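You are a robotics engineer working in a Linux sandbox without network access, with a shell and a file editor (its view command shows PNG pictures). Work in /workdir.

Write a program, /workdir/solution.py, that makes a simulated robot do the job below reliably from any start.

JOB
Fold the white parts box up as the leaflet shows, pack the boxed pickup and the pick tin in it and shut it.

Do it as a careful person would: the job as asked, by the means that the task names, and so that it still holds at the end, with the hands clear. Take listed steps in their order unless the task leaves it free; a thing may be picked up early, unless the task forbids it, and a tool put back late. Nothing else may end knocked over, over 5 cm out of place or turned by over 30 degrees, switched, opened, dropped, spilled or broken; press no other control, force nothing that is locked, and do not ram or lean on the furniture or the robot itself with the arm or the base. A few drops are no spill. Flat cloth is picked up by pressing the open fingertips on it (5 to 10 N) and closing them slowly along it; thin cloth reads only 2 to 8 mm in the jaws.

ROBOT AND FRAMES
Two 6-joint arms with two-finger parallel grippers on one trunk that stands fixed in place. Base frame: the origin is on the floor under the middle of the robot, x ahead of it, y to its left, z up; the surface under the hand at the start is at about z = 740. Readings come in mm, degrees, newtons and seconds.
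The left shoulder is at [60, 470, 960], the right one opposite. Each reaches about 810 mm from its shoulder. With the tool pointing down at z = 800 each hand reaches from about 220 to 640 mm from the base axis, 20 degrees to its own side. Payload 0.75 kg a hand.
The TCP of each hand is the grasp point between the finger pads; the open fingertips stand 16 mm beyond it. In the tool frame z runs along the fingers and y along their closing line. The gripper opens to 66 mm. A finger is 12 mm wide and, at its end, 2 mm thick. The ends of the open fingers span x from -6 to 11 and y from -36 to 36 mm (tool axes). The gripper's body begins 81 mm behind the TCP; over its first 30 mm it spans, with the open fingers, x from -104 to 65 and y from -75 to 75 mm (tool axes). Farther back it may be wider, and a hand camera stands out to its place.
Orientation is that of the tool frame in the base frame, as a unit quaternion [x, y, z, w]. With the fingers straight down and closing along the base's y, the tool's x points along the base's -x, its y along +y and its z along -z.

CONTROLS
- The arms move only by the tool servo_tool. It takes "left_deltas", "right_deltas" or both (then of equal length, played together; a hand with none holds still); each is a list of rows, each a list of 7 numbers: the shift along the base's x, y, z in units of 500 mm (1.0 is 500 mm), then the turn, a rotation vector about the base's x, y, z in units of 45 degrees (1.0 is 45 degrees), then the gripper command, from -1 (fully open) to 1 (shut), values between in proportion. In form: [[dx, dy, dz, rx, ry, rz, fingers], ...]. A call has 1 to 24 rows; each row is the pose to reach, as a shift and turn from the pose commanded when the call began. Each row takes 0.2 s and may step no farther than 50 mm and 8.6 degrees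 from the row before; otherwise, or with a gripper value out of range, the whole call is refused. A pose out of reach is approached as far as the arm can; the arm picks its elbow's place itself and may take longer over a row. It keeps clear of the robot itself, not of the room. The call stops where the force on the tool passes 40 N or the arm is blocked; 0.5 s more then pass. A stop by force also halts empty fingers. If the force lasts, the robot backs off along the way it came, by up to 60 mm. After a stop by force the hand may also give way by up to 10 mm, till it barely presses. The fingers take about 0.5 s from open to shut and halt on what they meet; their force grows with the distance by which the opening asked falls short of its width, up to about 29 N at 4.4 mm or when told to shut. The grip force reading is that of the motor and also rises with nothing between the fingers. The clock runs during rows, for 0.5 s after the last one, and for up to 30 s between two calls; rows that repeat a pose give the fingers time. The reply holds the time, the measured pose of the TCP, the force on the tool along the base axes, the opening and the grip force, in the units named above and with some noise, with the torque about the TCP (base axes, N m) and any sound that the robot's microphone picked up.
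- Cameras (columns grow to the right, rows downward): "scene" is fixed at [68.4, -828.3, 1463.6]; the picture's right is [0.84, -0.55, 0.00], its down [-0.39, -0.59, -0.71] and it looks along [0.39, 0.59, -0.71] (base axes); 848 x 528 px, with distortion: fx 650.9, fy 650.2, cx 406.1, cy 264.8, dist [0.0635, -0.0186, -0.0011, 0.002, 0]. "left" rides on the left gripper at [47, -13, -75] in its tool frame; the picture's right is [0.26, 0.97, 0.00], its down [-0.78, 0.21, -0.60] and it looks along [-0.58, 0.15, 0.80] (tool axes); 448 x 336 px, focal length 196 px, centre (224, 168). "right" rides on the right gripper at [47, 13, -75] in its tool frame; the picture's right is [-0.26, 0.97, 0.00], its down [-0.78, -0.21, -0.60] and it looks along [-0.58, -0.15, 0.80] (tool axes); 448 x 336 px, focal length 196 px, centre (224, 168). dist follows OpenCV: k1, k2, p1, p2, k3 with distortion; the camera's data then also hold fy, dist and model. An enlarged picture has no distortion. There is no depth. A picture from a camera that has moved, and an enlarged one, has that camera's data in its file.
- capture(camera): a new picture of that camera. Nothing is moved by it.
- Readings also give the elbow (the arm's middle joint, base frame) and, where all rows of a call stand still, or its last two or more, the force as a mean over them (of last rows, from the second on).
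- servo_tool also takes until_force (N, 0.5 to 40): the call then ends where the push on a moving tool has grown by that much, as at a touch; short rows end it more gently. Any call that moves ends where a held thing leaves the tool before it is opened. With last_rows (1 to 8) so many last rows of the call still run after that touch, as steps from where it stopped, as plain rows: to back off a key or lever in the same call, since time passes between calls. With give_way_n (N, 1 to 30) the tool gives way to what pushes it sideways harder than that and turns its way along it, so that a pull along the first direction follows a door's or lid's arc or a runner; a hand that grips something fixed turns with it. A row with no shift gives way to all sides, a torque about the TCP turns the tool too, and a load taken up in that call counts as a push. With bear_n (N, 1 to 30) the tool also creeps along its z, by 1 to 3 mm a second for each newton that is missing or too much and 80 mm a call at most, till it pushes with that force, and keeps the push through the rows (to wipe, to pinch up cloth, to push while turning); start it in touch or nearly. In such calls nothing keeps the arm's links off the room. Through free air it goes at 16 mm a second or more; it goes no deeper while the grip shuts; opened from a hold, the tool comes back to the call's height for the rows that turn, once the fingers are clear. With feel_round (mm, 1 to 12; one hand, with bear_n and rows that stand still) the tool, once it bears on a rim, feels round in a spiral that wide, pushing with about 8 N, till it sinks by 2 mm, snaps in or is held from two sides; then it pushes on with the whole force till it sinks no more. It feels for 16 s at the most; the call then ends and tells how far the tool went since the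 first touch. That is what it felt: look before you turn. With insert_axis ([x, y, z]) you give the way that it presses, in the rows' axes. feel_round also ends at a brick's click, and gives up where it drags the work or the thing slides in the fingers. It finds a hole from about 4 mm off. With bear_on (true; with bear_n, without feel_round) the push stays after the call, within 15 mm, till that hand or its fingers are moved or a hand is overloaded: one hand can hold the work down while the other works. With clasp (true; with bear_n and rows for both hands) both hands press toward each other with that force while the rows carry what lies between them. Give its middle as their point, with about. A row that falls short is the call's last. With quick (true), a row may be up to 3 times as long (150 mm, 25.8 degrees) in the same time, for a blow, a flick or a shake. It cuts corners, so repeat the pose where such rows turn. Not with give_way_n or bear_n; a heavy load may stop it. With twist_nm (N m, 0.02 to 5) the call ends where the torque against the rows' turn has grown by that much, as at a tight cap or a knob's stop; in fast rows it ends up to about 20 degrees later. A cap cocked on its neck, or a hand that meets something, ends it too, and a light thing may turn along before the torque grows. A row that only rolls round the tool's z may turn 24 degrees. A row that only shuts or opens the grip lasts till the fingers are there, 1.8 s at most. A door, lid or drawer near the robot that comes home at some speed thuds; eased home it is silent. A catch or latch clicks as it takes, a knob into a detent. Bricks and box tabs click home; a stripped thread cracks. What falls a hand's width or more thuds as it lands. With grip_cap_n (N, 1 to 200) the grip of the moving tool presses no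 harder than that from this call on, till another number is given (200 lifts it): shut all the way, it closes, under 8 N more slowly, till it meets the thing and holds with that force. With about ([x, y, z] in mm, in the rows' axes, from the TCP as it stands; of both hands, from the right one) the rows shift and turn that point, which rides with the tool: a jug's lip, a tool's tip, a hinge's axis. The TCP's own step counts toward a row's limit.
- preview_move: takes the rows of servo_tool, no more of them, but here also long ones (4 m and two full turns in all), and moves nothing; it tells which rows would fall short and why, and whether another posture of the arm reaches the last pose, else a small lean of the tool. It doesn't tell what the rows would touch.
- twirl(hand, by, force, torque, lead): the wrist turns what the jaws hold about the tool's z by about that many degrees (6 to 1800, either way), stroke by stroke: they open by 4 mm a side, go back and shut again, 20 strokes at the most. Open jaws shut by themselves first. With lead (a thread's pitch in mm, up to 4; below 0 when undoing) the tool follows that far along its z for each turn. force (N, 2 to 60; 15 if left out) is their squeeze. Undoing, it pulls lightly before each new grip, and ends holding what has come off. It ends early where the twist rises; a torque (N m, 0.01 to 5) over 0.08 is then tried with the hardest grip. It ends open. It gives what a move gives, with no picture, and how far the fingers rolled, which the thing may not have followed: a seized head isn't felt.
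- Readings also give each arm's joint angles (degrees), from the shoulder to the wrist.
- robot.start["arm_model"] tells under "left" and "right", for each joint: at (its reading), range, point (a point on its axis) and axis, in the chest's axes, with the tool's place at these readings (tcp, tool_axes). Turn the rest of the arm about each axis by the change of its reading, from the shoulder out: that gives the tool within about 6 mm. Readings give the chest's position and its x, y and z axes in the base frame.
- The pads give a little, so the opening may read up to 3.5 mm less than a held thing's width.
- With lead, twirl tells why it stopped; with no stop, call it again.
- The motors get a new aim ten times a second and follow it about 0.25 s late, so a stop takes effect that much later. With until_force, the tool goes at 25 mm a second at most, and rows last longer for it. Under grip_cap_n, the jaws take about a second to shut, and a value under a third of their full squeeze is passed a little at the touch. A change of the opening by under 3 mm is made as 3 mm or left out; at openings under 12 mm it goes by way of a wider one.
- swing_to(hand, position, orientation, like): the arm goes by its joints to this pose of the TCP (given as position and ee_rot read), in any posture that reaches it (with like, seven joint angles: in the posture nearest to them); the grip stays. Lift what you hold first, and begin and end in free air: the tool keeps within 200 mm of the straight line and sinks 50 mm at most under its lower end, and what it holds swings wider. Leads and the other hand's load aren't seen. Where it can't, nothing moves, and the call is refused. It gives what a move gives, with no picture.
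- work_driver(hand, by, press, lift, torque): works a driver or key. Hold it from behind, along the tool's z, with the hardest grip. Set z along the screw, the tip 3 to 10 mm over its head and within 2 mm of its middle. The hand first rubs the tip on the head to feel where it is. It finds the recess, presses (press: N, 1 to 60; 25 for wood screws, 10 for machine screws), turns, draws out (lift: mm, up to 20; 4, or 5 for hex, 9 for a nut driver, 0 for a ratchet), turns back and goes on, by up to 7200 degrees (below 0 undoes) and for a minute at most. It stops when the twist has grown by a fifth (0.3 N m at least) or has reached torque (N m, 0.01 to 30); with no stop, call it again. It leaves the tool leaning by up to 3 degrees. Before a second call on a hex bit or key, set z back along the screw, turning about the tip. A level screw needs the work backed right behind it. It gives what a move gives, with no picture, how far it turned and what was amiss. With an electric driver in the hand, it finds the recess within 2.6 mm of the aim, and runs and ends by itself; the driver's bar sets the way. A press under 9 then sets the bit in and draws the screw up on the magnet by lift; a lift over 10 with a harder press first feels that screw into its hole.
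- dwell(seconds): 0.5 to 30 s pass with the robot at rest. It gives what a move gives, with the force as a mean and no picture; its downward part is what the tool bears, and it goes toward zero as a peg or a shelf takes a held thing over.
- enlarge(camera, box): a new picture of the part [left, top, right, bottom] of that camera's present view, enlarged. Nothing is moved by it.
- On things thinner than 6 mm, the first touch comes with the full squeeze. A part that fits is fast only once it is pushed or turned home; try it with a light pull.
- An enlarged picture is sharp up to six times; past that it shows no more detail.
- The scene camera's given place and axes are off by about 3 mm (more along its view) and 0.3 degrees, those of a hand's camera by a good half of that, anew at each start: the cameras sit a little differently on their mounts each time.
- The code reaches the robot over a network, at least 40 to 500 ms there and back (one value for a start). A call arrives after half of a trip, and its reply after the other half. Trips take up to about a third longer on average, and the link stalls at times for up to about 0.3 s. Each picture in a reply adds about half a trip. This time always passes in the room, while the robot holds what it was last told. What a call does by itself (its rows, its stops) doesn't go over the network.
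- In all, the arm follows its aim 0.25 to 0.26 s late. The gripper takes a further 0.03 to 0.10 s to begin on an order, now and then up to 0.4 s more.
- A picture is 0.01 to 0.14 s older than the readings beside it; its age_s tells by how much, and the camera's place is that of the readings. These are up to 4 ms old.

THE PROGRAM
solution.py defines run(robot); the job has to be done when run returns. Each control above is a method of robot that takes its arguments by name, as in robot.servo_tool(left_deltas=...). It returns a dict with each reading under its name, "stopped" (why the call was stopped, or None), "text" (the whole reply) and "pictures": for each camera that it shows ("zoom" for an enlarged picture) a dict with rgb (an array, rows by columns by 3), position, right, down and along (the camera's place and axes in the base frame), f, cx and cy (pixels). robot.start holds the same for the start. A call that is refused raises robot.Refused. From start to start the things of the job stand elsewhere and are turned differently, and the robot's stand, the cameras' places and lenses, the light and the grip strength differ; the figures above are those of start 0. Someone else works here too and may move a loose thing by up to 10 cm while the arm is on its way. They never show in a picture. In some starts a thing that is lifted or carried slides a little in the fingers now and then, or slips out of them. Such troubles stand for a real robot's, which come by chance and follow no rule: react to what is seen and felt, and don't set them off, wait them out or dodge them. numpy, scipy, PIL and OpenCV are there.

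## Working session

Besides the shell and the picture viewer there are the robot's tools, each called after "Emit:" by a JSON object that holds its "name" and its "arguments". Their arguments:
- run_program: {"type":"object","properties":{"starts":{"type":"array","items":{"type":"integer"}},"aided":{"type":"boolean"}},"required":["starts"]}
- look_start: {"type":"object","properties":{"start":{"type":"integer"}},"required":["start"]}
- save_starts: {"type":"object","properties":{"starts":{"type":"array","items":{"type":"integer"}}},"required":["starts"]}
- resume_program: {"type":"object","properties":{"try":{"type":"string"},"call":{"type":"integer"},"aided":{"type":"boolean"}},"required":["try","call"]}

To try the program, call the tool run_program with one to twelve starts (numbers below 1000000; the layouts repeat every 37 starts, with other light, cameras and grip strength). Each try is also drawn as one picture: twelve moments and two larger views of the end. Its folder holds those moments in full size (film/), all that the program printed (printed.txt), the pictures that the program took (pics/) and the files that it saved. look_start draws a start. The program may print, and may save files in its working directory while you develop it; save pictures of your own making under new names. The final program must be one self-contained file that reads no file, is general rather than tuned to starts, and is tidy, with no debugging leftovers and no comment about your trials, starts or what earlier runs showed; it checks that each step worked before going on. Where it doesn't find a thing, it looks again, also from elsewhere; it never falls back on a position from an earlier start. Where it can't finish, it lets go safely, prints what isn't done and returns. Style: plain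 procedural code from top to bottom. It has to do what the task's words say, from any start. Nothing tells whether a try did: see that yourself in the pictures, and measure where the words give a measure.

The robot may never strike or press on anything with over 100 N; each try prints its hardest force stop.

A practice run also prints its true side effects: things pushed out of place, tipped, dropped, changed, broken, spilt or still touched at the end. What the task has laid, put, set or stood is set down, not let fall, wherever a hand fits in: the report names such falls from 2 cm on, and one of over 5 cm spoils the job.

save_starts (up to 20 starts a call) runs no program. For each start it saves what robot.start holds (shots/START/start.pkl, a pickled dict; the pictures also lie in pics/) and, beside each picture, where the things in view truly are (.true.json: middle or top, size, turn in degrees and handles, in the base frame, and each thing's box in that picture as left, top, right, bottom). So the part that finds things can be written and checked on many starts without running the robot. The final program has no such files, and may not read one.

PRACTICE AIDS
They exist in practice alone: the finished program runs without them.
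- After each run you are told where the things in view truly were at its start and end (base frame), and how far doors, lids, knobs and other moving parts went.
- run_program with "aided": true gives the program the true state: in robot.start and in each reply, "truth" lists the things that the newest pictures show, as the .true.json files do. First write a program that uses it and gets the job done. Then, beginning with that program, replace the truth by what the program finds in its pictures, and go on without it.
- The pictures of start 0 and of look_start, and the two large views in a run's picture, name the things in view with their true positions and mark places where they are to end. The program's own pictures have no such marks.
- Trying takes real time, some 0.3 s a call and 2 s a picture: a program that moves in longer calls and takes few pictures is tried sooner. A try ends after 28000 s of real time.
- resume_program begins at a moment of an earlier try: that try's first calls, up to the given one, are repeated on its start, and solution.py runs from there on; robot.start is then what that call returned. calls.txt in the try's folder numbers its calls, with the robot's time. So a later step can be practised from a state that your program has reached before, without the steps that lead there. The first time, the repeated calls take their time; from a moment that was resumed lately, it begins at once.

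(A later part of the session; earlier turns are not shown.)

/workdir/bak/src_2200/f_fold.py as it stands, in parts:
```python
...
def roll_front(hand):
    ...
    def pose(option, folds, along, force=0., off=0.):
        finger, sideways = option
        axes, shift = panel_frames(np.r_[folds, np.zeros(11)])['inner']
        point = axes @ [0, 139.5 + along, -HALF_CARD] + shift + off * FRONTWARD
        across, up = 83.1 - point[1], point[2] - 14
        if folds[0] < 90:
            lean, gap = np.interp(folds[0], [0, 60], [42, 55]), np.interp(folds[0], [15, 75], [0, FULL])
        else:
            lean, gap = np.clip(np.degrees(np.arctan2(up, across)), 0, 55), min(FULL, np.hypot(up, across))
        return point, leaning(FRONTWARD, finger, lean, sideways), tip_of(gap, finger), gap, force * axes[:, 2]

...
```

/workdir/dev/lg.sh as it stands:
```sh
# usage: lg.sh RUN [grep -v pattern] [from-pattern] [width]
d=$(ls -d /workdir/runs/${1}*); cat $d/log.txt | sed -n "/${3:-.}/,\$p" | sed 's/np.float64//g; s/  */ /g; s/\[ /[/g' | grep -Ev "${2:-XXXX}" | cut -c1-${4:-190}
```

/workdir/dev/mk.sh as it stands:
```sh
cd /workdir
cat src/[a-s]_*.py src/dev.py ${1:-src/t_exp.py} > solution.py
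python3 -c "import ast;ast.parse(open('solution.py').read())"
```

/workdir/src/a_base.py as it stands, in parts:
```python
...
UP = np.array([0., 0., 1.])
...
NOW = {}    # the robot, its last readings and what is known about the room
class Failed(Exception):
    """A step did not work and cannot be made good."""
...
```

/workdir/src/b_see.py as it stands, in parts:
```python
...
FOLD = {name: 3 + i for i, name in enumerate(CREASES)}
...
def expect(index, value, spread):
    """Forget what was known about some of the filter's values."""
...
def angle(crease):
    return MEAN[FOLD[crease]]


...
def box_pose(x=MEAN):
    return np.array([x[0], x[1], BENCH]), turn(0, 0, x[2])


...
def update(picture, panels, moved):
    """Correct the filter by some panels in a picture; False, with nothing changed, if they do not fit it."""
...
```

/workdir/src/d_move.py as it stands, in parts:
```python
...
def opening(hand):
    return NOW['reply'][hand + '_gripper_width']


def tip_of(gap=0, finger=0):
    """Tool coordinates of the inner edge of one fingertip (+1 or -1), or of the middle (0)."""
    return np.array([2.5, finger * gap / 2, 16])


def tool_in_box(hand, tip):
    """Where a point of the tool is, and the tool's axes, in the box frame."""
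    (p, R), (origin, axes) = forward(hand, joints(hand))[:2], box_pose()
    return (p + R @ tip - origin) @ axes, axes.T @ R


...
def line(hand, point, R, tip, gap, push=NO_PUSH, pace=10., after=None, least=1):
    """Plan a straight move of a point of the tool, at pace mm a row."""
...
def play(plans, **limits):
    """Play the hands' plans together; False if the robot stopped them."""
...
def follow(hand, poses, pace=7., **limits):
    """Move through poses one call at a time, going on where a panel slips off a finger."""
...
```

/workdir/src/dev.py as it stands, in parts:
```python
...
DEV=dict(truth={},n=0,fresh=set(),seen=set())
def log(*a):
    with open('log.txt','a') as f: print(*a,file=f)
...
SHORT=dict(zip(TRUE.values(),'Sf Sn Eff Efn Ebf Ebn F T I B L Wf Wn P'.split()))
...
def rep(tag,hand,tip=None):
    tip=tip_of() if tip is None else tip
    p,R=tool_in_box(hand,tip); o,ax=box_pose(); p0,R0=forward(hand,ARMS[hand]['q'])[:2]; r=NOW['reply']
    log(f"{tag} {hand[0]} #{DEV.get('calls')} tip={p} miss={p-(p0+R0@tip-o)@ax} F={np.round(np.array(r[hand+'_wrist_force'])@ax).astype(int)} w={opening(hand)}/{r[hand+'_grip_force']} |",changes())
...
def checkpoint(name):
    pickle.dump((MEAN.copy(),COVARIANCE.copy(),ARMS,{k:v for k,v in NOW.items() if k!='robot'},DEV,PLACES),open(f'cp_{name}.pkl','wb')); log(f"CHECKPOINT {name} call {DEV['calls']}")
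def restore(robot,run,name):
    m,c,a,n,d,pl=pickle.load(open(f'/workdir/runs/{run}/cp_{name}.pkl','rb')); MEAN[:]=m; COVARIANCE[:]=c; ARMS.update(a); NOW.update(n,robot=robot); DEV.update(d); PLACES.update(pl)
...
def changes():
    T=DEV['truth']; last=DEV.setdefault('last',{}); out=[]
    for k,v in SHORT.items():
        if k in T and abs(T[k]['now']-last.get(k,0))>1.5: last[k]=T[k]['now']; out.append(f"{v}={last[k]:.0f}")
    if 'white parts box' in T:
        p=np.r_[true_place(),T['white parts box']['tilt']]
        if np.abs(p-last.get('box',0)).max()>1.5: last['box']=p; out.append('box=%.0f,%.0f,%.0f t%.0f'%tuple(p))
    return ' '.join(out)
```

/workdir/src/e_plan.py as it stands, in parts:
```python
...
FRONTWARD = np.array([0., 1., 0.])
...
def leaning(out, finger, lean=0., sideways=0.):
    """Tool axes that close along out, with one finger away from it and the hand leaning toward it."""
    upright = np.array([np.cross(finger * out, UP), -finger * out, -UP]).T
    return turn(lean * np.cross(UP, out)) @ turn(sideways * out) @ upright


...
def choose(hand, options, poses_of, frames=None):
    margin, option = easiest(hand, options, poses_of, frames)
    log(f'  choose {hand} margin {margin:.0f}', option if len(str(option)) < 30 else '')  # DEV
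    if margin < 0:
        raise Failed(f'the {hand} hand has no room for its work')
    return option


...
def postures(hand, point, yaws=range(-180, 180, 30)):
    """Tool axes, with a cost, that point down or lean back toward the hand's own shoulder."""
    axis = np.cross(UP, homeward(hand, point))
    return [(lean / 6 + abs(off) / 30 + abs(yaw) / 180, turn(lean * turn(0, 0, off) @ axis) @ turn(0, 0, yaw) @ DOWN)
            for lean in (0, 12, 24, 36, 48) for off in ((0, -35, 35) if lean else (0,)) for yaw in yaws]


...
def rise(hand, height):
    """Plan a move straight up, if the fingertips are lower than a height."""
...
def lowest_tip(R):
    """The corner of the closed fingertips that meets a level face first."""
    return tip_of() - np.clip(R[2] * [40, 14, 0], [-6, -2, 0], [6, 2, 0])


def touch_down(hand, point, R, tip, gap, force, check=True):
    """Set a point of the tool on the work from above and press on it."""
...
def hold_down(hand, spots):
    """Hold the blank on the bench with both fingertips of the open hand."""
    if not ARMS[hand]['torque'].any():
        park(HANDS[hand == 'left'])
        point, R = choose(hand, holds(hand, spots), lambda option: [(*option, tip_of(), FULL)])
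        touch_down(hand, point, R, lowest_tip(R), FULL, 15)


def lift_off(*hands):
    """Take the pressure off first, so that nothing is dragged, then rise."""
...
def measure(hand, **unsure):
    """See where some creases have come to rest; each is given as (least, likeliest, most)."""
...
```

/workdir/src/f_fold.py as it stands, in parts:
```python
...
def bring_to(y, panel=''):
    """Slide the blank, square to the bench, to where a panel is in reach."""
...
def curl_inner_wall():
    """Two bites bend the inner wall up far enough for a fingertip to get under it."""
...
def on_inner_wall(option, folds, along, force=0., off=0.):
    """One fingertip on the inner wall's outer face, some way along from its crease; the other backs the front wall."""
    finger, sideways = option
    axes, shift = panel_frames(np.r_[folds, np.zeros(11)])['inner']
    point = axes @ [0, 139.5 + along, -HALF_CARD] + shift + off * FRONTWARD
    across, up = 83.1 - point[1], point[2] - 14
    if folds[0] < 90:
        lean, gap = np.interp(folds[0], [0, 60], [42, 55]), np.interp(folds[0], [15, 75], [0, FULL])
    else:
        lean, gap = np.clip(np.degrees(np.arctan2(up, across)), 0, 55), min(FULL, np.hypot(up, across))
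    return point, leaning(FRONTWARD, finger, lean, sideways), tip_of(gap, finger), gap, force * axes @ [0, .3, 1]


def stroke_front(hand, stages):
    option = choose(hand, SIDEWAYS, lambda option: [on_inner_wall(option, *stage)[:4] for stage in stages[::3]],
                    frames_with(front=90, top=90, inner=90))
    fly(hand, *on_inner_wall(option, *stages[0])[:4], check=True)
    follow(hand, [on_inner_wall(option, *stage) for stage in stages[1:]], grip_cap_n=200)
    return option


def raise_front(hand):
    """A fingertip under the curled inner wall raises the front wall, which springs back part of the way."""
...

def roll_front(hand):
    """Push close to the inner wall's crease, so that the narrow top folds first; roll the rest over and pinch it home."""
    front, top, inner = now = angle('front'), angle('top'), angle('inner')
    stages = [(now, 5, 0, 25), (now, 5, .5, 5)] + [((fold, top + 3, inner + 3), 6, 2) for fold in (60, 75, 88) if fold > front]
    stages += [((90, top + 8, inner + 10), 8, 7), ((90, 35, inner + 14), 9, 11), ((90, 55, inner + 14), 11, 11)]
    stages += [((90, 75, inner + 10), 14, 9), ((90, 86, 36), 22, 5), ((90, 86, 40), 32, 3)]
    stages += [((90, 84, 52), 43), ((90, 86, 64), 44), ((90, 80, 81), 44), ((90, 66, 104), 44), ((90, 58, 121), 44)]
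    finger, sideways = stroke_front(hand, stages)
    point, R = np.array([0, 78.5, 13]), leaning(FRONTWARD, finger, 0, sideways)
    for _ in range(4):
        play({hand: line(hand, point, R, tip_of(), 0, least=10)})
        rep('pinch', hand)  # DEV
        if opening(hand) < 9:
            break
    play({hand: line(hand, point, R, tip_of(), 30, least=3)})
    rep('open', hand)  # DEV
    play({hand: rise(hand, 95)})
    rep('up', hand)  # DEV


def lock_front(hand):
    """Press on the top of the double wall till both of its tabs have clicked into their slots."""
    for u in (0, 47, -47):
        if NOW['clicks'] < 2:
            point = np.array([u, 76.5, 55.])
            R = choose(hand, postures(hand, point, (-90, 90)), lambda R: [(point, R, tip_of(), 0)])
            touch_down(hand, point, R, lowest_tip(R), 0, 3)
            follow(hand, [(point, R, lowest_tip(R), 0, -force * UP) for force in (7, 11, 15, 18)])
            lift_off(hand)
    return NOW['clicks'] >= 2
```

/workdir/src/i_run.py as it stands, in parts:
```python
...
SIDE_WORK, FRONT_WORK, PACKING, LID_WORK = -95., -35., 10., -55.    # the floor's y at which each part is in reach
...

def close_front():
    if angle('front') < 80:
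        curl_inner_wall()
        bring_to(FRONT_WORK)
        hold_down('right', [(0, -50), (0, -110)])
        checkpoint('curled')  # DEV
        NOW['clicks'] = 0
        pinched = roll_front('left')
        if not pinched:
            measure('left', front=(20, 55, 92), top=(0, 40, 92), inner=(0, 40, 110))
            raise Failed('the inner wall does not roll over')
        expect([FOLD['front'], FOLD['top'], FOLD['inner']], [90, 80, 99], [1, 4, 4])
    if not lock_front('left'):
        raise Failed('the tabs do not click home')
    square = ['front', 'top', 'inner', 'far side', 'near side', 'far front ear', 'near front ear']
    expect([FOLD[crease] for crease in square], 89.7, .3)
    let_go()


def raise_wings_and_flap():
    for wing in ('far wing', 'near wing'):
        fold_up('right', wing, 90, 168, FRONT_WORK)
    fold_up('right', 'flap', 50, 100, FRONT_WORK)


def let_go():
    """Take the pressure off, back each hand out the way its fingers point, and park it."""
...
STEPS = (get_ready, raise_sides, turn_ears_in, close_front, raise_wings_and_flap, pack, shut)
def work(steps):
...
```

```bash
cd /workdir; sh dev/lg.sh 042 'xxx' '.' 170 | tail -44
```

```text
 choose left margin 11 (-1, 10)
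 look84 l62/137 box=[395.3 -46.7 -1.1] off=[-2.7 -1.7 -0.1]
 . l #369 tip=[-0.2 131.9 45.2] miss=[-0.2 -2.2 2.3] F=[-3 2 1] w=27.3/0.0 | 
 . l #370 tip=[-0.3 107.8 62.3] miss=[-0.3 -2.5 4. ] F=[-3 2 2] w=49.6/0.0 | F=65
 . l #371 tip=[0.4 93.7 66.3] miss=[0.4 -1. 2.5] F=[-3 3 3] w=66.0/0.1 | F=77
 . l #372 tip=[0.4 81.4 66.7] miss=[0.4 1.1 1.6] F=[-3 4 2] w=66.0/0.0 | F=88
 . l #373 tip=[0.2 75.5 64.1] miss=[0.2 0.7 -1.6] F=[-2 9 5] w=52.7/0.1 | Eff=107 Efn=116 F=92 T=15 I=28
 . l #374 tip=[0.6 71.6 62.3] miss=[0.6 1.8 -0.5] F=[-3 10 14] w=50.8/2.3 | Eff=116 Efn=130 T=30 I=35
 . l #375 tip=[0.3 68.6 56.4] miss=[0.3 3.7 -1.7] F=[-3 7 16] w=49.6/5.5 | Efn=127 T=61 I=30
 . l #376 tip=[1.2 67.6 56.4] miss=[1.2 6.7 4.3] F=[-7 10 20] w=45.6/5.5 | Efn=125 T=65 I=25
 . l #377 tip=[5.3 60.1 56.2] miss=[5.3 5. 13.7] F=[-5 9 18] w=41.5/3.6 | Efn=122
 . l #378 tip=[10.2 50.2 56.5] miss=[10.2 2.4 21.2] F=[-8 13 22] w=40.6/1.6 | I=29
 . l #379 tip=[13.9 42.4 55.3] miss=[13.9 -1.3 32.1] F=[-9 15 25] w=39.4/0.1 | T=60 I=34
 . l #380 tip=[13.9 45.1 54. ] miss=[13.9 -6.2 38.4] F=[-7 12 28] w=35.6/10.3 | Sn=88 T=55 I=43
 . l #381 tip=[13.8 50.1 51.6] miss=[13.8 -8.8 39.1] F=[-5 9 27] w=32.9/19.9 | Sf=88 Sn=89 Eff=112 Efn=118 T=37 I=69
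 . l #382 tip=[13.9 57.5 51.3] miss=[13.9 -8.6 39.2] F=[3 1 19] w=25.4/22.4 | Eff=107 Efn=110 T=18 I=95
 STOP stopped in row 3 (left hand): the held thing left the tool; the commanded pose is now the measured one
 . l #384 tip=[3.6 78.2 11.3] miss=[0. 0. 0.] F=[0 2 6] w=9.6/2.8 | Eff=90 Efn=90 T=59 I=120 box=396,-39,0 t0
pinch l #385 tip=[-0.3 76.9 10.8] miss=[-0.3 -1.6 -2.2] F=[-2 3 2] w=8.1/25.6 | box=391,-45,-1 t0
open l #386 tip=[-2.4 75.3 10.8] miss=[-2.4 -3.2 -2.2] F=[0 1 1] w=28.5/2.4 | F=88 T=47 I=108 box=390,-38,-1 t0
up l #387 tip=[-6.3 72.3 95.5] miss=[-3.9 -3. 0.5] F=[1 -2 -2] w=31.0/0.1 | Sn=87 F=53 T=32 I=70
CHECKPOINT rolled call 388
 choose left margin 25 
 look86 NOFIT l3/66 F=90~1(53) T=80~4(32) I=99~4(70) Eff=95~1(89) Efn=96~1(89) box=[395.3 -46.7 -1.1] off=[6.3 -9.7 -0.1]
 look87 s180/269 box=[386.5 -38.2 -1.2] off=[-2.5 -1.2 -0.2]
 . l #395 tip=[-0.7 77.6 54.5] miss=[-0.7 1.1 -0.5] F=[1 0 9] w=0.0/21.8 | Sf=90 Sn=90 Efn=92 F=49 T=37 I=86 box=388,-36,-1 t0
 . l #396 tip=[-0.7 77.7 54.5] miss=[-0.7 1.2 -0.5] F=[1 -1 12] w=0.0/21.3 | 
 . l #397 tip=[-0.7 78. 54.4] miss=[-0.7 1.5 -0.6] F=[2 -2 15] w=0.0/21.4 | 
 . l #398 tip=[-0.8 78.8 54.6] miss=[-0.8 2.3 -0.4] F=[1 -3 20] w=0.0/21.3 | 
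 choose left margin 25 
 look88 l47/94 box=[385.7 -38.4 -1.1] off=[-2.3 -2.4 -0.1]
 . l #405 tip=[47.7 75.3 55.1] miss=[0.7 -1.2 0.1] F=[4 -5 12] w=0.0/21.7 | 
 . l #406 tip=[47. 76.3 55.2] miss=[0. -0.2 0.2] F=[0 0 11] w=0.0/22.4 | Eff=88
 . l #407 tip=[47. 76.5 55.2] miss=[-0. 0. 0.2] F=[3 -4 15] w=0.0/21.4 | 
 . l #408 tip=[47. 76.7 55.1] miss=[-0. 0.2 0.1] F=[2 -3 19] w=0.0/21.9 | F=47
 choose left margin 25 
 look89 NOFIT l16/74 F=52~1(48) box=[385.7 -38.4 -1.1] off=[-2.3 -3.4 -0.1]
 look90 s165/262 F=52~1(48) box=[385.9 -36.4 -0.9] off=[-2.1 -1.4 0.1]
 . l #416 tip=[-45.3 75.6 55.7] miss=[1.7 -0.9 0.7] F=[1 -3 7] w=0.0/22.5 | Efn=94
 . l #417 tip=[-45.3 75.6 55.5] miss=[1.7 -0.9 0.5] F=[-1 2 11] w=0.0/21.7 | 
 . l #418 tip=[-45.4 75.6 55.4] miss=[1.6 -0.9 0.4] F=[2 -1 14] w=0.0/21.4 | 
 . l #419 tip=[-45.4 75.6 55.3] miss=[1.6 -0.9 0.3] F=[3 -2 21] w=0.0/22.2 | 
False
CHECKPOINT locked call 420
```

```bash
cd /workdir; python3 - <<'E'
p='src/f_fold.py'; s=open(p).read()
a=s.index("    stages += [((90, top + 8, inner + 10), 8, 7)"); b=s.index("    stages += [((90, 84, 52), 43)")
s=s[:a]+'''    stages += [((90, top + 8, inner + 8), 7, 6), ((90, 30, inner + 12), 8, 10), ((90, 48, inner + 12), 9, 10)]
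    stages += [((90, 38, inner + 4), 13, 2), ((90, 42, inner + 8), 20, 3), ((90, 60, 32), 22, 4), ((90, 78, 32), 25, 4), ((90, 86, 38), 33, 3)]
'''+s[b:]
open(p,'w').write(s)
E
cat > src/t_exp.py <<'E'
def run(robot):
    restore(robot,'041_start4','up'); DEV.update(assist=True,strict=True)
    measure('left', front=(0, 42, 66), inner=(8,22,50))
    roll_front('left')
    checkpoint('rolled')
    expect([FOLD['front'], FOLD['top'], FOLD['inner']], [90, 80, 99], [1, 4, 4])
    if DEV['truth']['front']['now']>80: log(lock_front('left'))
    checkpoint('locked')
E
sh dev/mk.sh
```

```text
(no output)
```

Emit:
{"name": "resume_program", "arguments": {"try": "runs/041_start4", "call": 363, "aided": true}}

```text
start 4: the program ran to its end; ended at 898 s after 26 calls; force stops 0; side effects: po box is still touched; po box right back ear is still touched; picture: runs/043_start4/film.png
truly, at the start (base frame, mm): white parts box middle [328.0, -105.0, 741.0], turned 172.0 degrees; boxed pickup middle [554.0, 213.0, 750.0], turned -171.0 degrees; white parts box inside top [328.0, -107.0, 743.0], turned 172.0 degrees; pick tin middle [377.0, 276.0, 749.0], turned -58.0 degrees; white parts box inner wall middle [351.0, 58.0, 741.0], turned to -0.0 degrees (shut 90.0, open 0.0); white parts box left side middle [439.0, -121.0, 741.0], turned to 0.0 degrees (shut 90.0, open 0.0); white parts box front wall middle [343.0, 1.0, 741.0], turned to -0.0 degrees (shut 90.0, open 0.0); white parts box back wall middle [312.0, -212.0, 741.0], turned to -0.0 degrees (shut 90.0, open 0.0); green power plug middle [433.0, 388.0, 745.0], turned -90.0 degrees; white parts box right side middle [217.0, -89.0, 741.0], turned to -0.0 degrees (shut 90.0, open 0.0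); white parts box wall top middle [347.0, 29.0, 741.0], turned to -0.0 degrees (shut 90.0, open 0.0); white parts box left front ear middle [454.0, -15.0, 741.0], turned to -0.0 degrees (shut 90.0, open 0.0); white parts box left back ear middle [423.0, -227.0, 741.0], turned to 0.0 degrees (shut 90.0, open 0.0); green power lead middle [340.0, 421.0, 743.0]; white parts box right front ear middle [232.0, 17.0, 741.0], turned to -0.0 degrees (shut 90.0, open 0.0); white parts box right back ear middle [202.0, -195.0, 741.0], turned to 0.0 degrees (shut 90.0, open 0.0)
truly, at the end (base frame, mm): white parts box middle [398.0, -46.0, 741.0], turned 179.0 degrees; boxed pickup middle [554.0, 213.0, 750.0], turned -171.0 degrees; white parts box inside top [398.0, -48.0, 743.0], turned 179.0 degrees; pick tin middle [377.0, 276.0, 749.0], turned -58.0 degrees; white parts box inner wall middle [400.0, 45.0, 799.0], turned to 70.3 degrees (shut 90.0, open 0.0); white parts box back wall middle [396.0, -153.0, 742.0], turned to 0.2 degrees (shut 90.0, open 0.0); white parts box left back ear middle [456.0, -123.0, 768.0], turned to 94.7 degrees (shut 90.0, open 0.0); white parts box right back ear middle [339.0, -120.0, 767.0], turned to 95.9 degrees (shut 90.0, open 0.0); white parts box wall top middle [400.0, 67.0, 786.0], turned to 31.9 degrees (shut 90.0, open 0.0); white parts box front wall middle [400.0, 51.0, 762.0], turned to 52.5 degrees (shut 90.0, open 0.0); white parts box left side middle [486.0, -47.0, 767.0], turned to 87.8 degrees (shut 90.0, open 0.0); white parts box left front ear middle [458.0, 32.0, 768.0], turned to 88.8 degrees (shut 90.0, open 0.0); white parts box right front ear middle [343.0, 33.0, 767.0], turned to 89.7 degrees (shut 90.0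, open 0.0); white parts box right side middle [312.0, -44.0, 767.0], turned to 90.2 degrees (shut 90.0, open 0.0); white parts box lid middle [395.0, -255.0, 742.0], turned to -0.2 degrees (shut 90.0, open 0.0); white parts box left lid wing middle [496.0, -260.0, 742.0], turned to 0.1 degrees (shut 90.0, open 0.0)
truly, parts that move: white parts box inner wall turns from 90 (shut) to 0 (open) degrees: -0 at the start, -0 to 122.1 on the way, 70.3 at the end; white parts box left side turns from 90 (shut) to 0 (open) degrees: 0 at the start, 0 to 87.8 on the way, 87.8 at the end; white parts box front wall turns from 90 (shut) to 0 (open) degrees: -0 at the start, -0 to 91.9 on the way, 52.5 at the end; white parts box back wall turns from 90 (shut) to 0 (open) degrees: -0 at the start, -0 to 0.3 on the way, 0.2 at the end; white parts box right side turns from 90 (shut) to 0 (open) degrees: -0 at the start, -0 to 90.2 on the way, 90.2 at the end; white parts box wall top turns from 90 (shut) to 0 (open) degrees: -0 at the start, -0 to 58.7 on the way, 31.9 at the end; white parts box left front ear turns from 90 (shut) to 0 (open) degrees: -0 at the start, -0 to 115 on the way, 88.8 at the end; white parts box left back ear turns from 90 (shut) to 0 (open) degrees: 0 at the start, 0 to 94.7 on the way, 94.7 at the end
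```

```bash
cd /workdir; sh dev/lg.sh 043 'xxx' '.' 170 | tail -44
```

```text
 look83 s235/288 l62/130 s312/373 l85/230 F=39~1(40) I=20~2(23) box=[395.8 -46.4 -1.5] off=[-2.2 -1.4 -0.5]
 choose left margin 8 (-1, 10)
 look84 NOFIT l58/139 box=[395.8 -46.4 -1.5] off=[-2.2 -1.4 -0.5]
 look85 s312/372 box=[395.8 -46.6 -1.4] off=[-2.2 -1.6 -0.4]
 . l #370 tip=[-1. 132.7 44.4] miss=[-1. -1.6 1.8] F=[-3 2 1] w=27.3/0.0 | 
 . l #371 tip=[-0.4 108. 62. ] miss=[-0.4 -2.3 3.7] F=[-3 2 2] w=49.6/0.0 | F=64
 . l #372 tip=[0.1 94.3 65.9] miss=[0.1 -0.3 2.1] F=[-3 4 3] w=66.0/0.1 | F=77
 . l #373 tip=[0.2 81.5 66.6] miss=[0.2 1.3 1.5] F=[-4 4 2] w=65.7/0.0 | F=88
 . l #374 tip=[-0.3 76. 64.7] miss=[-0.3 0.2 -0.5] F=[-3 8 3] w=52.1/0.1 | Eff=102 Efn=107 F=91 T=13 I=27
 . l #375 tip=[0.1 74.2 63.3] miss=[0.1 2.5 -0.2] F=[-3 10 12] w=52.7/1.5 | Eff=111 Efn=123 T=18 I=32
 . l #376 tip=[-0.2 71.3 61.4] miss=[-0.2 3.6 1.3] F=[-3 7 13] w=49.9/4.2 | Eff=115 Efn=128 T=31 I=36
 . l #377 tip=[0.9 69.3 66.6] miss=[0.9 2.8 1.3] F=[-1 3 -1] w=53.3/0.1 | Eff=109 Efn=118 T=23 I=31
 . l #378 tip=[2.8 63.5 66. ] miss=[2.8 4.9 0.3] F=[-4 7 6] w=57.4/0.4 | Eff=106 Efn=113 T=30 I=37
 . l #379 tip=[3. 58. 56.5] miss=[3. 4.5 -0.1] F=[-4 4 8] w=52.4/2.0 | T=53 I=43
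 . l #380 tip=[4.7 53.5 55.8] miss=[4.7 2.7 9.1] F=[-2 4 9] w=46.8/2.7 | 
 . l #381 tip=[7.8 46.3 54.6] miss=[7.8 -0.1 18.9] F=[-7 9 21] w=42.5/2.7 | I=45
 . l #382 tip=[10.7 40.2 48.7] miss=[10.7 -3.5 25.4] F=[-7 9 21] w=42.2/1.6 | Sn=89 Eff=103 Efn=112 T=43 I=64
 . l #383 tip=[3.6 50.1 20.2] miss=[3.6 -1.2 4.6] F=[-2 3 4] w=30.1/1.3 | Eff=89 Efn=91 F=88 T=53 I=98
 . l #384 tip=[-1.2 56.8 16. ] miss=[-1.2 -2.2 3.5] F=[-1 0 3] w=24.8/0.7 | Sf=87 T=51 I=108
 . l #385 tip=[-3.4 64.1 15.4] miss=[-3.4 -2. 3.2] F=[6 -8 -2] w=15.8/3.0 | F=90 I=119
 . l #386 tip=[-2.9 70.3 14.8] miss=[-2.9 -3.1 2.7] F=[6 -9 0] w=10.2/8.1 | T=55 I=122
pinch l #387 tip=[-3.3 75.8 15.7] miss=[-3.3 -2.7 2.7] F=[4 -5 0] w=8.4/19.3 | T=59
open l #388 tip=[-3.3 75.5 16.7] miss=[-3.3 -3. 3.7] F=[7 -8 -2] w=30.7/0.8 | T=50 I=113
up l #389 tip=[-4. 75.1 97.8] miss=[-0.6 -0.4 2.8] F=[1 0 -3] w=30.4/0.0 | F=52 T=32 I=70
CHECKPOINT rolled call 389
CHECKPOINT locked call 389
```

```bash
cd /workdir; python3 - <<'E'
p='src/f_fold.py'; s=open(p).read()
a=s.index("    stages += [((90, top + 8, inner + 8), 7, 6)"); b=s.index("    stages += [((90, 84, 52), 43)")
s=s[:a]+'''    stages += [((90, top + 8, inner + 8), 7, 6), ((90, 30, inner + 12), 7, 11), ((90, 52, inner + 12), 8, 11)]
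    stages += [((82, 30, inner + 4), 10), ((80, 32, inner + 4), 21), ((86, 42, 32), 22, 2), ((87, 60, 32), 23, 3), ((87, 78, 32), 26, 3)]
    stages += [((88, 86, 38), 34, 2)]
'''+s[b:]
s=s.replace("    if folds[0] < 90:\n        lean, gap = np.interp","    if sum(folds) < 165:\n        lean, gap = np.interp")
s=s.replace("force * axes @ [0, .3, 1]","force * axes[:, 2]")
open(p,'w').write(s)
p='src/dev.py'; s=open(p).read()
s=s.replace("abs(T[k]['now']-last.get(k,0))>1.5:","abs(T[k]['now']-last.get(k,0))>(.7 if k in('front','far side','near side') else 1.5):")
open(p,'w').write(s)
E
sh dev/mk.sh; grep -E "Sf=|Sn=" runs/037_start4/log.txt | sed 's/tip=.*|//; s/box=\[.*//' | cut -c1-110 | tail -32
```

```text
press far (152, 6) r #186  Sf=140 Sn=72 Eff=-6 Efn=-0 Ebf=-6 Ebn=-0 box=396,-94,-1 t0
press far (158, 9) r #187  Sf=144 Eff=-13 Ebf=-13
press far (162, 12) r #188  Sf=147 Eff=-21 Ebf=-21
press far (165, 15) r #189  Sf=149 Eff=-28 Ebf=-28
press far (168, 18) r #190  Sf=152 Eff=-37 Ebf=-37
  look52 s258/332 r25/28 s305/417 r33/45 Sf=88~0(88) Eff=-19~1(-18) Ebf=-18~1(-18) 
press near (152, 6) r #200  Sf=88 Sn=144 Eff=-18 Efn=-14 Ebf=-18 Ebn=-14
press near (158, 9) r #201  Sn=148 Efn=-23 Ebn=-24 box=398,-93,0 t0
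press near (162, 12) r #202  Sn=151 Efn=-33 Ebn=-33
  look55 s293/313 r13/13 s303/331 r23/31 Sn=86~4(86) Efn=3~2(-16) Ebn=-20~5(-16) 
near back ear r #220  Sn=86 Efn=-16 Ebn=40 box=397,-91,0 t0
  look58 s260/292 r94/113 s306/358 r97/137 Sn=86~0(86) Ebn=50~1(50) 
near back ear r #230  Sn=94 Ebn=161
near back ear r #232  Sn=83 Ebn=100
  look60 s227/264 r105/107 s281/358 r129/159 Sn=82~0(83) Ebn=96~1(96) 
  look62 s208/262 r109/130 s273/360 r119/149 Sf=86~0(87) Ebf=54~1(53) 
far back ear r #250  Sf=94 Ebf=159
far back ear r #252  Sf=86 Ebf=97
  look64 s198/251 r146/167 s261/334 r169/217 Sf=85~0(86) Ebf=95~0(95) 
  look69 s262/280 l112/134 s309/340 l120/153 Sf=85~0(85) Eff=51~1(51) 
far front ear l #289  Sf=89 Eff=162
far front ear l #290  Sf=92 Eff=172
far front ear l #291  Sf=86 Eff=95
  look71 s259/273 l98/102 s306/333 l131/156 Sf=85~0(86) Eff=96~0(95) 
near front ear l #299  Sn=85 Efn=42
  look73 s228/263 l91/101 s276/345 l99/146 Sn=86~0(85) Efn=48~1(52) 
near front ear l #309  Sn=92 Efn=171 box=401,-39,-1 t0
near front ear l #311  Sn=84 Efn=97
  look75 s216/233 l87/96 s269/323 l120/149 Sn=83~0(84) Efn=97~0(96) 
done inset 5 l #328  Sn=86 Efn=113 T=17 I=33 box=399,-39,-1 t0
    . l #365  Sf=88 Sn=88 Ebn=93 F=90 I=132 box=397,-42,-1 t0
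    . l #381  Sf=90 Sn=90 F=50 T=35 I=88 box=397,-30,-2 t0
```

Emit:
{"name": "resume_program", "arguments": {"try": "runs/041_start4", "call": 363, "aided": true}}

```text
start 4: the program ran to its end; ended at 906 s after 29 calls; force stops 0; side effects: none; picture: runs/044_start4/film.png
truly, at the start (base frame, mm): white parts box middle [328.0, -105.0, 741.0], turned 172.0 degrees; boxed pickup middle [554.0, 213.0, 750.0], turned -171.0 degrees; white parts box inside top [328.0, -107.0, 743.0], turned 172.0 degrees; pick tin middle [377.0, 276.0, 749.0], turned -58.0 degrees; white parts box inner wall middle [351.0, 58.0, 741.0], turned to -0.0 degrees (shut 90.0, open 0.0); white parts box left side middle [439.0, -121.0, 741.0], turned to 0.0 degrees (shut 90.0, open 0.0); white parts box front wall middle [343.0, 1.0, 741.0], turned to -0.0 degrees (shut 90.0, open 0.0); white parts box back wall middle [312.0, -212.0, 741.0], turned to -0.0 degrees (shut 90.0, open 0.0); green power plug middle [433.0, 388.0, 745.0], turned -90.0 degrees; white parts box right side middle [217.0, -89.0, 741.0], turned to -0.0 degrees (shut 90.0, open 0.0); white parts box wall top middle [347.0, 29.0, 741.0], turned to -0.0 degrees (shut 90.0, open 0.0); white parts box left front ear middle [454.0, -15.0, 741.0], turned to -0.0 degrees (shut 90.0, open 0.0); white parts box left back ear middle [423.0, -227.0, 741.0], turned to 0.0 degrees (shut 90.0, open 0.0); green power lead middle [340.0, 421.0, 743.0]; white parts box right front ear middle [232.0, 17.0, 741.0], turned to -0.0 degrees (shut 90.0, open 0.0); white parts box right back ear middle [202.0, -195.0, 741.0], turned to 0.0 degrees (shut 90.0, open 0.0)
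truly, at the end (base frame, mm): white parts box middle [399.0, -33.0, 742.0], turned 179.0 degrees; boxed pickup middle [554.0, 213.0, 750.0], turned -171.0 degrees; white parts box inside top [399.0, -34.0, 743.0], turned 179.0 degrees; pick tin middle [377.0, 276.0, 749.0], turned -58.0 degrees; white parts box back wall middle [397.0, -140.0, 742.0], turned to -0.0 degrees (shut 90.0, open 0.0); white parts box left back ear middle [456.0, -110.0, 768.0], turned to 94.3 degrees (shut 90.0, open 0.0); white parts box inner wall middle [401.0, 54.0, 794.0], turned to 61.6 degrees (shut 90.0, open 0.0); white parts box right back ear middle [338.0, -108.0, 768.0], turned to 93.8 degrees (shut 90.0, open 0.0); white parts box wall top middle [402.0, 80.0, 785.0], turned to 52.7 degrees (shut 90.0, open 0.0); white parts box front wall middle [401.0, 65.0, 762.0], turned to 51.9 degrees (shut 90.0, open 0.0); white parts box left front ear middle [459.0, 45.0, 768.0], turned to 89.3 degrees (shut 90.0, open 0.0); white parts box left side middle [486.0, -35.0, 767.0], turned to 88.7 degrees (shut 90.0, open 0.0); white parts box right front ear middle [342.0, 48.0, 768.0], turned to 87.9 degrees (shut 90.0, open 0.0); white parts box right side middle [311.0, -31.0, 767.0], turned to 87.1 degrees (shut 90.0, open 0.0); white parts box lid middle [394.0, -242.0, 741.0], turned to 0.0 degrees (shut 90.0, open 0.0); white parts box left lid wing middle [496.0, -247.0, 742.0], turned to 0.1 degrees (shut 90.0, open 0.0)
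truly, parts that move: white parts box inner wall turns from 90 (shut) to 0 (open) degrees: -0 at the start, -0 to 110.1 on the way, 61.6 at the end; white parts box left side turns from 90 (shut) to 0 (open) degrees: 0 at the start, 0 to 89.6 on the way, 88.7 at the end; white parts box front wall turns from 90 (shut) to 0 (open) degrees: -0 at the start, -0 to 91.5 on the way, 51.9 at the end; white parts box back wall turns from 90 (shut) to 0 (open) degrees: -0 at the start, -0 to 0.6 on the way, -0 at the end; white parts box right side turns from 90 (shut) to 0 (open) degrees: -0 at the start, -0 to 89.5 on the way, 87.1 at the end; white parts box wall top turns from 90 (shut) to 0 (open) degrees: -0 at the start, -0 to 93.3 on the way, 52.7 at the end; white parts box left front ear turns from 90 (shut) to 0 (open) degrees: -0 at the start, -0 to 107.1 on the way, 89.3 at the end; white parts box left back ear turns from 90 (shut) to 0 (open) degrees: 0 at the start, 0 to 94.7 on the way, 94.3 at the end
```

```bash
cd /workdir; sh dev/lg.sh 044 'xxx' '.' 170 | tail -44
```

```text
 look83 s234/288 l62/130 s311/373 l85/230 F=39~1(40) I=20~2(23) box=[395.8 -46.4 -1.5] off=[-2.2 -1.4 -0.5]
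 choose left margin 11 (-1, 10)
 look84 NOFIT l60/137 box=[395.8 -46.4 -1.5] off=[-2.2 -1.4 -0.5]
 look85 s311/372 box=[395.8 -46.6 -1.4] off=[-2.2 -1.6 -0.4]
 . l #370 tip=[-0.2 131.8 43.4] miss=[-0.2 -2.5 0.7] F=[-3 2 1] w=27.3/0.0 | Sn=87
 . l #371 tip=[-0.7 108.3 60.4] miss=[-0.7 -1.9 2. ] F=[-3 2 2] w=49.6/0.0 | F=64
 . l #372 tip=[-0.8 94.6 64.5] miss=[-0.8 -0. 0.6] F=[-3 4 3] w=66.0/0.1 | F=77
 . l #373 tip=[0.3 80.6 65.6] miss=[0.3 0.4 0.5] F=[-3 3 3] w=66.0/0.0 | F=89
 . l #374 tip=[0.3 76.9 64.7] miss=[0.3 1.1 -0.4] F=[-3 8 8] w=66.0/0.1 | Eff=98 Efn=101 F=91 T=12 I=26
 . l #375 tip=[0.7 74.2 63.6] miss=[0.7 1.5 0.6] F=[-4 8 17] w=66.0/0.0 | Eff=107 Efn=117 T=18 I=33
 . l #376 tip=[0.5 70.5 57.1] miss=[0.5 2.2 -1.9] F=[-1 0 15] w=49.3/5.6 | Eff=97 Efn=102 T=57 I=38
 . l #377 tip=[-0.6 81.2 68. ] miss=[-0.6 1.3 1.6] F=[4 -2 -4] w=65.7/0.1 | Eff=95 Efn=96 F=80 T=31 I=24
 . l #378 tip=[0.8 74.9 75.2] miss=[0.8 1.2 1.5] F=[1 1 -3] w=65.7/0.0 | 
 . l #379 tip=[0.6 61.4 67. ] miss=[0.6 0.7 0.3] F=[-3 2 5] w=66.0/1.1 | F=85 T=44 I=32
 . l #380 tip=[0.5 54.5 57.6] miss=[0.5 -0.9 -0.5] F=[0 0 4] w=52.1/0.7 | F=90 T=54 I=40
 . l #381 tip=[1.1 53.1 51.1] miss=[1.1 0.9 3.1] F=[-2 0 3] w=46.2/1.3 | F=91 T=63 I=45
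 . l #382 tip=[3.3 47.7 40.4] miss=[3.3 0.9 4.1] F=[-3 3 5] w=44.0/1.4 | Sf=87 Efn=94 T=70 I=53
 STOP stopped in row 5 (left hand): the held thing left the tool; the commanded pose is now the measured one
 . l #384 tip=[1.7 42.9 25.3] miss=[0. 0. 0.] F=[1 0 5] w=39.7/1.1 | Sf=89 Sn=89 Eff=89 Efn=89 F=88 T=86 I=51
 STOP stopped in row 3 (left hand): the held thing left the tool; the commanded pose is now the measured one
 . l #386 tip=[-1.8 52. 13. ] miss=[0. 0. 0.] F=[0 -2 -3] w=30.4/2.0 | Ebn=94 F=88 T=90 I=64
 . l #387 tip=[0.6 58.4 13.1] miss=[0.6 -0.5 0.6] F=[-6 6 2] w=23.9/5.4 | Sf=90 Sn=90 T=93 I=68
 . l #388 tip=[0.7 64.6 15.5] miss=[0.7 -1.5 3.4] F=[3 -3 -2] w=18.9/12.3 | T=82 I=85
 . l #389 tip=[0.6 71.8 15.3] miss=[0.6 -1.6 3.2] F=[2 -2 -1] w=12.7/14.4 | F=90 T=71 I=104 box=399,-43,-1 t0
pinch l #390 tip=[1. 78.3 15. ] miss=[1. -0.2 2. ] F=[4 -5 -2] w=8.1/28.4 | I=110
open l #391 tip=[0.8 78.6 15.5] miss=[0.8 0.1 2.5] F=[1 -2 0] w=30.4/0.6 | F=88 T=69 I=85 box=399,-34,-1 t0
up l #392 tip=[4.3 80.9 96.8] miss=[3.5 2.3 1.8] F=[2 -2 -2] w=29.4/0.0 | Sf=89 Sn=87 F=52 T=53 I=62
CHECKPOINT rolled call 392
CHECKPOINT locked call 392
```

```bash
cd /workdir; python3 - <<'E'
p='src/f_fold.py'; s=open(p).read()
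a=s.index("    play({hand: line(hand, point, R, tip_of(), 30, least=3)})"); b=s.index("def lock_front")
s=s[:a]+'''    checkpoint('pinched')  # DEV
    for down, force, squeeze in ((0, 8, 18), (2, 14, 18), (4, 16, 14), (6, 14, 10)):
        play({hand: line(hand, point - down * UP, R, tip_of(), 0, -force * UP, least=5)}, grip_cap_n=squeeze)
        fine('drag')  # DEV
    play({hand: line(hand, point - 6 * UP, R, tip_of(), 30, -6 * UP, least=3)})
    fine('open')  # DEV
    play({hand: rise(hand, 95)})
    fine('up')  # DEV


'''+s[b:]
open(p,'w').write(s)
open('src/dev.py','a').write('''
def fine(tag,hand='left'):
    T=DEV['truth']
    if 'white parts box' not in T: return
    b=T['white parts box']; r=NOW['reply']; p,R=tool_in_box(hand,tip_of())
    log(tag,f"tip={p} lean={np.degrees(np.arcsin(-R[1,2])):.1f} F={np.round(np.array(r[hand+'_wrist_force'])@box_pose()[1])} w={opening(hand)}/{r[hand+'_grip_force']}",' '.join(f"{SHORT[k]}={T[k]['now']:.1f}" for k in ('front','top','inner') if k in T),b['centre'],b['tilt'])
''')
E
sh dev/mk.sh
```

```text
(no output)
```

Emit:
{"name": "resume_program", "arguments": {"try": "runs/041_start4", "call": 363, "aided": true}}

```text
start 4: the program ran to its end; ended at 911 s after 32 calls; force stops 0; side effects: po box is still touched; picture: runs/045_start4/film.png
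truly, at the start (base frame, mm): white parts box middle [328.0, -105.0, 741.0], turned 172.0 degrees; boxed pickup middle [554.0, 213.0, 750.0], turned -171.0 degrees; white parts box inside top [328.0, -107.0, 743.0], turned 172.0 degrees; pick tin middle [377.0, 276.0, 749.0], turned -58.0 degrees; white parts box inner wall middle [351.0, 58.0, 741.0], turned to -0.0 degrees (shut 90.0, open 0.0); white parts box left side middle [439.0, -121.0, 741.0], turned to 0.0 degrees (shut 90.0, open 0.0); white parts box front wall middle [343.0, 1.0, 741.0], turned to -0.0 degrees (shut 90.0, open 0.0); white parts box back wall middle [312.0, -212.0, 741.0], turned to -0.0 degrees (shut 90.0, open 0.0); green power plug middle [433.0, 388.0, 745.0], turned -90.0 degrees; white parts box right side middle [217.0, -89.0, 741.0], turned to -0.0 degrees (shut 90.0, open 0.0); white parts box wall top middle [347.0, 29.0, 741.0], turned to -0.0 degrees (shut 90.0, open 0.0); white parts box left front ear middle [454.0, -15.0, 741.0], turned to -0.0 degrees (shut 90.0, open 0.0); white parts box left back ear middle [423.0, -227.0, 741.0], turned to 0.0 degrees (shut 90.0, open 0.0); green power lead middle [340.0, 421.0, 743.0]; white parts box right front ear middle [232.0, 17.0, 741.0], turned to -0.0 degrees (shut 90.0, open 0.0); white parts box right back ear middle [202.0, -195.0, 741.0], turned to 0.0 degrees (shut 90.0, open 0.0)
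truly, at the end (base frame, mm): white parts box middle [398.0, -49.0, 741.0], turned 178.0 degrees; boxed pickup middle [554.0, 213.0, 750.0], turned -171.0 degrees; white parts box inside top [398.0, -50.0, 743.0], turned 178.0 degrees; pick tin middle [377.0, 276.0, 749.0], turned -58.0 degrees; white parts box wall top middle [401.0, 30.0, 793.0], turned to 79.3 degrees (shut 90.0, open 0.0); white parts box left back ear middle [454.0, -126.0, 768.0], turned to 94.5 degrees (shut 90.0, open 0.0); white parts box back wall middle [395.0, -156.0, 742.0], turned to 0.0 degrees (shut 90.0, open 0.0); white parts box right back ear middle [337.0, -122.0, 768.0], turned to 96.5 degrees (shut 90.0, open 0.0); white parts box inner wall middle [401.0, 26.0, 769.0], turned to 99.8 degrees (shut 90.0, open 0.0); white parts box front wall middle [401.0, 33.0, 767.0], turned to 89.5 degrees (shut 90.0, open 0.0); white parts box left front ear middle [458.0, 28.0, 768.0], turned to 89.6 degrees (shut 90.0, open 0.0); white parts box left side middle [485.0, -51.0, 767.0], turned to 88.9 degrees (shut 90.0, open 0.0); white parts box right front ear middle [343.0, 32.0, 768.0], turned to 89.6 degrees (shut 90.0, open 0.0); white parts box right side middle [311.0, -46.0, 767.0], turned to 88.8 degrees (shut 90.0, open 0.0); white parts box lid middle [392.0, -258.0, 742.0], turned to -0.0 degrees (shut 90.0, open 0.0); white parts box left lid wing middle [493.0, -264.0, 742.0], turned to 0.1 degrees (shut 90.0, open 0.0)
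truly, parts that move: white parts box inner wall turns from 90 (shut) to 0 (open) degrees: -0 at the start, -0 to 109.8 on the way, 99.8 at the end; white parts box left side turns from 90 (shut) to 0 (open) degrees: 0 at the start, 0 to 89 on the way, 88.9 at the end; white parts box front wall turns from 90 (shut) to 0 (open) degrees: -0 at the start, -0 to 91.5 on the way, 89.5 at the end; white parts box back wall turns from 90 (shut) to 0 (open) degrees: -0 at the start, -0.1 to 0.1 on the way, 0 at the end; white parts box right side turns from 90 (shut) to 0 (open) degrees: -0 at the start, -0 to 88.9 on the way, 88.8 at the end; white parts box wall top turns from 90 (shut) to 0 (open) degrees: -0 at the start, -0 to 88.4 on the way, 79.3 at the end; white parts box left front ear turns from 90 (shut) to 0 (open) degrees: -0 at the start, -0 to 107 on the way, 89.6 at the end; white parts box left back ear turns from 90 (shut) to 0 (open) degrees: 0 at the start, 0 to 94.7 on the way, 94.5 at the end
```

```bash
cd /workdir; sh dev/lg.sh 045 'xxx' '#375' 170 | tail -44
```

```text
 . l #375 tip=[0.9 74.9 63.9] miss=[0.9 2.3 0.8] F=[-3 8 16] w=66.0/0.0 | Eff=104 Efn=111 T=16 I=31
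 . l #376 tip=[0.9 72.3 60. ] miss=[0.9 4. 1. ] F=[-3 3 18] w=49.6/5.9 | Eff=107 Efn=117 F=92 T=38 I=37
 . l #377 tip=[-0.3 82.5 68.3] miss=[-0.3 2.7 1.9] F=[4 -2 -4] w=66.0/0.1 | Eff=95 Efn=97 F=82 T=19 I=24
 . l #378 tip=[0.1 76.6 75.1] miss=[0.1 2.9 1.3] F=[0 2 -3] w=66.0/0.0 | F=84
 . l #379 tip=[1.1 61.5 69.7] miss=[1.1 0.8 3. ] F=[-3 3 6] w=66.0/0.0 | F=90 T=28 I=34
 . l #380 tip=[0.9 57.3 59.4] miss=[0.9 1.9 1.3] F=[-3 3 8] w=52.4/1.7 | F=91 T=43 I=46
 . l #381 tip=[1.9 54. 51.5] miss=[1.9 1.8 3.6] F=[-2 2 4] w=46.5/1.5 | T=60
 . l #382 tip=[3.4 48.5 41.9] miss=[3.4 1.7 5.5] F=[-4 3 7] w=44.0/1.8 | Sf=86 T=64 I=57
 . l #383 tip=[1.5 42.4 29. ] miss=[1.5 -1.3 5.8] F=[-3 4 4] w=39.4/2.5 | Sf=88 Sn=88 Eff=92 Efn=92 F=89 T=76
 . l #384 tip=[1.5 50.4 20.2] miss=[1.5 -0.9 4.7] F=[-6 7 4] w=30.4/2.1 | Sf=89 Sn=89 Eff=90 Efn=90 F=88 T=84 I=66
 . l #385 tip=[1.6 57.9 16.7] miss=[1.6 -1. 4.2] F=[-4 4 3] w=22.6/1.2 | F=89 T=88 I=73
 . l #386 tip=[0.7 63.5 16.8] miss=[0.7 -2.5 4.6] F=[8 -10 0] w=18.3/9.1 | T=81 I=85
 STOP stopped in row 3 (left hand): the held thing left the tool; the commanded pose is now the measured one
 . l #388 tip=[-0.1 71.2 15. ] miss=[0. 0. 0.] F=[-2 2 5] w=10.2/2.5 | F=90 T=69 I=109
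pinch l #389 tip=[-0.1 76.3 14.5] miss=[-0.1 -2.2 1.5] F=[6 -8 7] w=8.4/22.4 | 
CHECKPOINT pinched call 389
drag tip=[-0.1 76.7 14.1] lean=0.4 F=[2. -3. 18.] w=8.4/17.8 F=89.9 T=72.0 I=108.2 [398.0, -46.0, 742.0] 0
drag tip=[0.1 76.6 13.7] lean=0.0 F=[-4. 2. 22.] w=8.7/17.6 F=89.8 T=77.2 I=103.1 [398.0, -45.0, 742.0] 0
 >> heard: click, click
drag tip=[0.1 76.6 7.3] lean=-0.2 F=[0. -3. 19.] w=8.7/14.9 F=89.7 T=80.2 I=100.2 [398.0, -45.0, 742.0] 0
drag tip=[0.1 76.7 4.7] lean=-0.2 F=[-3. 1. 17.] w=9.0/9.8 F=89.6 T=80.2 I=100.2 [398.0, -45.0, 741.0] 0
open tip=[2.4 81.3 5.2] lean=-0.2 F=[2. -1. 3.] w=29.8/0.0 F=89.5 T=79.4 I=99.6 [399.0, -49.0, 741.0] 0
up tip=[1.1 84. 92.2] lean=-0.8 F=[1. -1. -2.] w=29.8/0.1 F=89.5 T=79.3 I=99.8 [398.0, -49.0, 741.0] 0
CHECKPOINT rolled call 395
True
CHECKPOINT locked call 395
```

```bash
cd /workdir; python3 - <<'E'
p='src/f_fold.py'; s=open(p).read()
a=s.index("def roll_front(hand):")
s=s[:a]+'''def roll_front(hand):
    """Push close to the inner wall's crease, so that the narrow top gives first; ease off, so that the ears
    spring clear; then roll the inner wall over them, pinch the double wall and drag its tabs into their slots."""
    front, top, inner = now = angle('front'), angle('top'), angle('inner')
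    if top + inner < 85:
        stages = [(now, 5, 0, 25), (now, 5, .5, 5)] + [((fold, top + 3, inner + 3), 6, 2) for fold in (60, 75, 88) if fold > front]
        stages += [((90, fold, inner + 12), 7.5, force) for fold, force in ((top + 6, 6), (30, 11), (48, 12), (56, 14))]
        stages += [((82, 30, inner + 4), 10), ((80, 32, inner + 4), 21), ((86, 42, 32), 22, 2), ((87, 60, 32), 23, 3)]
    else:
        stages = [((88, 50, 30), 30, 0, off) for off in (65, 35, 15, 0)]
    stages += [((87, 78, 32), 26, 3), ((88, 86, 38), 34, 2), ((90, 84, 52), 43), ((90, 86, 64), 44)]
    stages += [((90, 80, 81), 44), ((90, 66, 104), 44), ((90, 58, 121), 44)]
    finger, sideways = stroke_front(hand, stages)
    point, R = np.array([0, 78.5, 13]), leaning(FRONTWARD, finger, 0, sideways)
    for _ in range(4):
        play({hand: line(hand, point, R, tip_of(), 0, least=10)})
        rep('pinch', hand)  # DEV
        if opening(hand) < 9:
            break
    for down, force, squeeze in ((0, 8, 18), (2, 14, 18), (4, 16, 14), (6, 14, 10)):
        play({hand: line(hand, point - down * UP, R, tip_of(), 0, -force * UP, least=5)}, grip_cap_n=squeeze)
        fine('drag')  # DEV
    play({hand: line(hand, point - 6 * UP, R, tip_of(), 30, -6 * UP, least=3)})
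    play({hand: rise(hand, 95)})
    fine('up')  # DEV


def lock_front(hand):
    """Press the top of the double wall square, and on till both of its tabs have clicked into their slots."""
    for u in (0, 47, -47):
        point = np.array([u, 76.5, 55.])
        R = choose(hand, postures(hand, point, (-90, 90)), lambda R: [(point, R, tip_of(), 0)])
        touch_down(hand, point, R, lowest_tip(R), 0, 3)
        follow(hand, [(point, R, lowest_tip(R), 0, -force * UP) for force in (10, 18)])
        lift_off(hand)
        if NOW['clicks'] != 1:
            break
    return NOW['clicks'] >= 2


'''
open(p,'w').write(s)
p='src/i_run.py'; s=open(p).read()
a=s.index("def close_front():"); b=s.index("def raise_wings_and_flap")
s=s[:a]+'''def close_front():
    if angle('front') < 80:
        curl_inner_wall()
        bring_to(FRONT_WORK)
        hold_down('right', [(0, -50), (0, -110)])
        checkpoint('curled')  # DEV
        for _ in range(3):
            if angle('front') < 30:
                raise_front('left')
        if angle('front') < 30:
            raise Failed('the front wall does not come up')
        NOW['clicks'] = 0
        roll_front('left')
        expect([FOLD['front'], FOLD['top'], FOLD['inner']], [90, 80, 99], [1, 4, 4])
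    if not lock_front('left'):
        play({'left': rise('left', 120)})
        if not NOW['clicks']:
            expect(FOLD['top'], 45, 10)
            measure('left', front=(20, 52, 70), inner=(30, 68, 96))
        raise Failed('the tabs do not click home')
    square = ['front', 'top', 'inner', 'far side', 'near side', 'far front ear', 'near front ear']
    expect([FOLD[crease] for crease in square], 89.7, .3)
    let_go()


'''+s[b:]
open(p,'w').write(s)
E
cat > src/t_exp.py <<'E'
def run(robot):
    restore(robot,'045_start4','locked'); DEV.update(assist=True,strict=True)
    work(STEPS[3:])
E
sh dev/mk.sh
```

```text
(no output)
```

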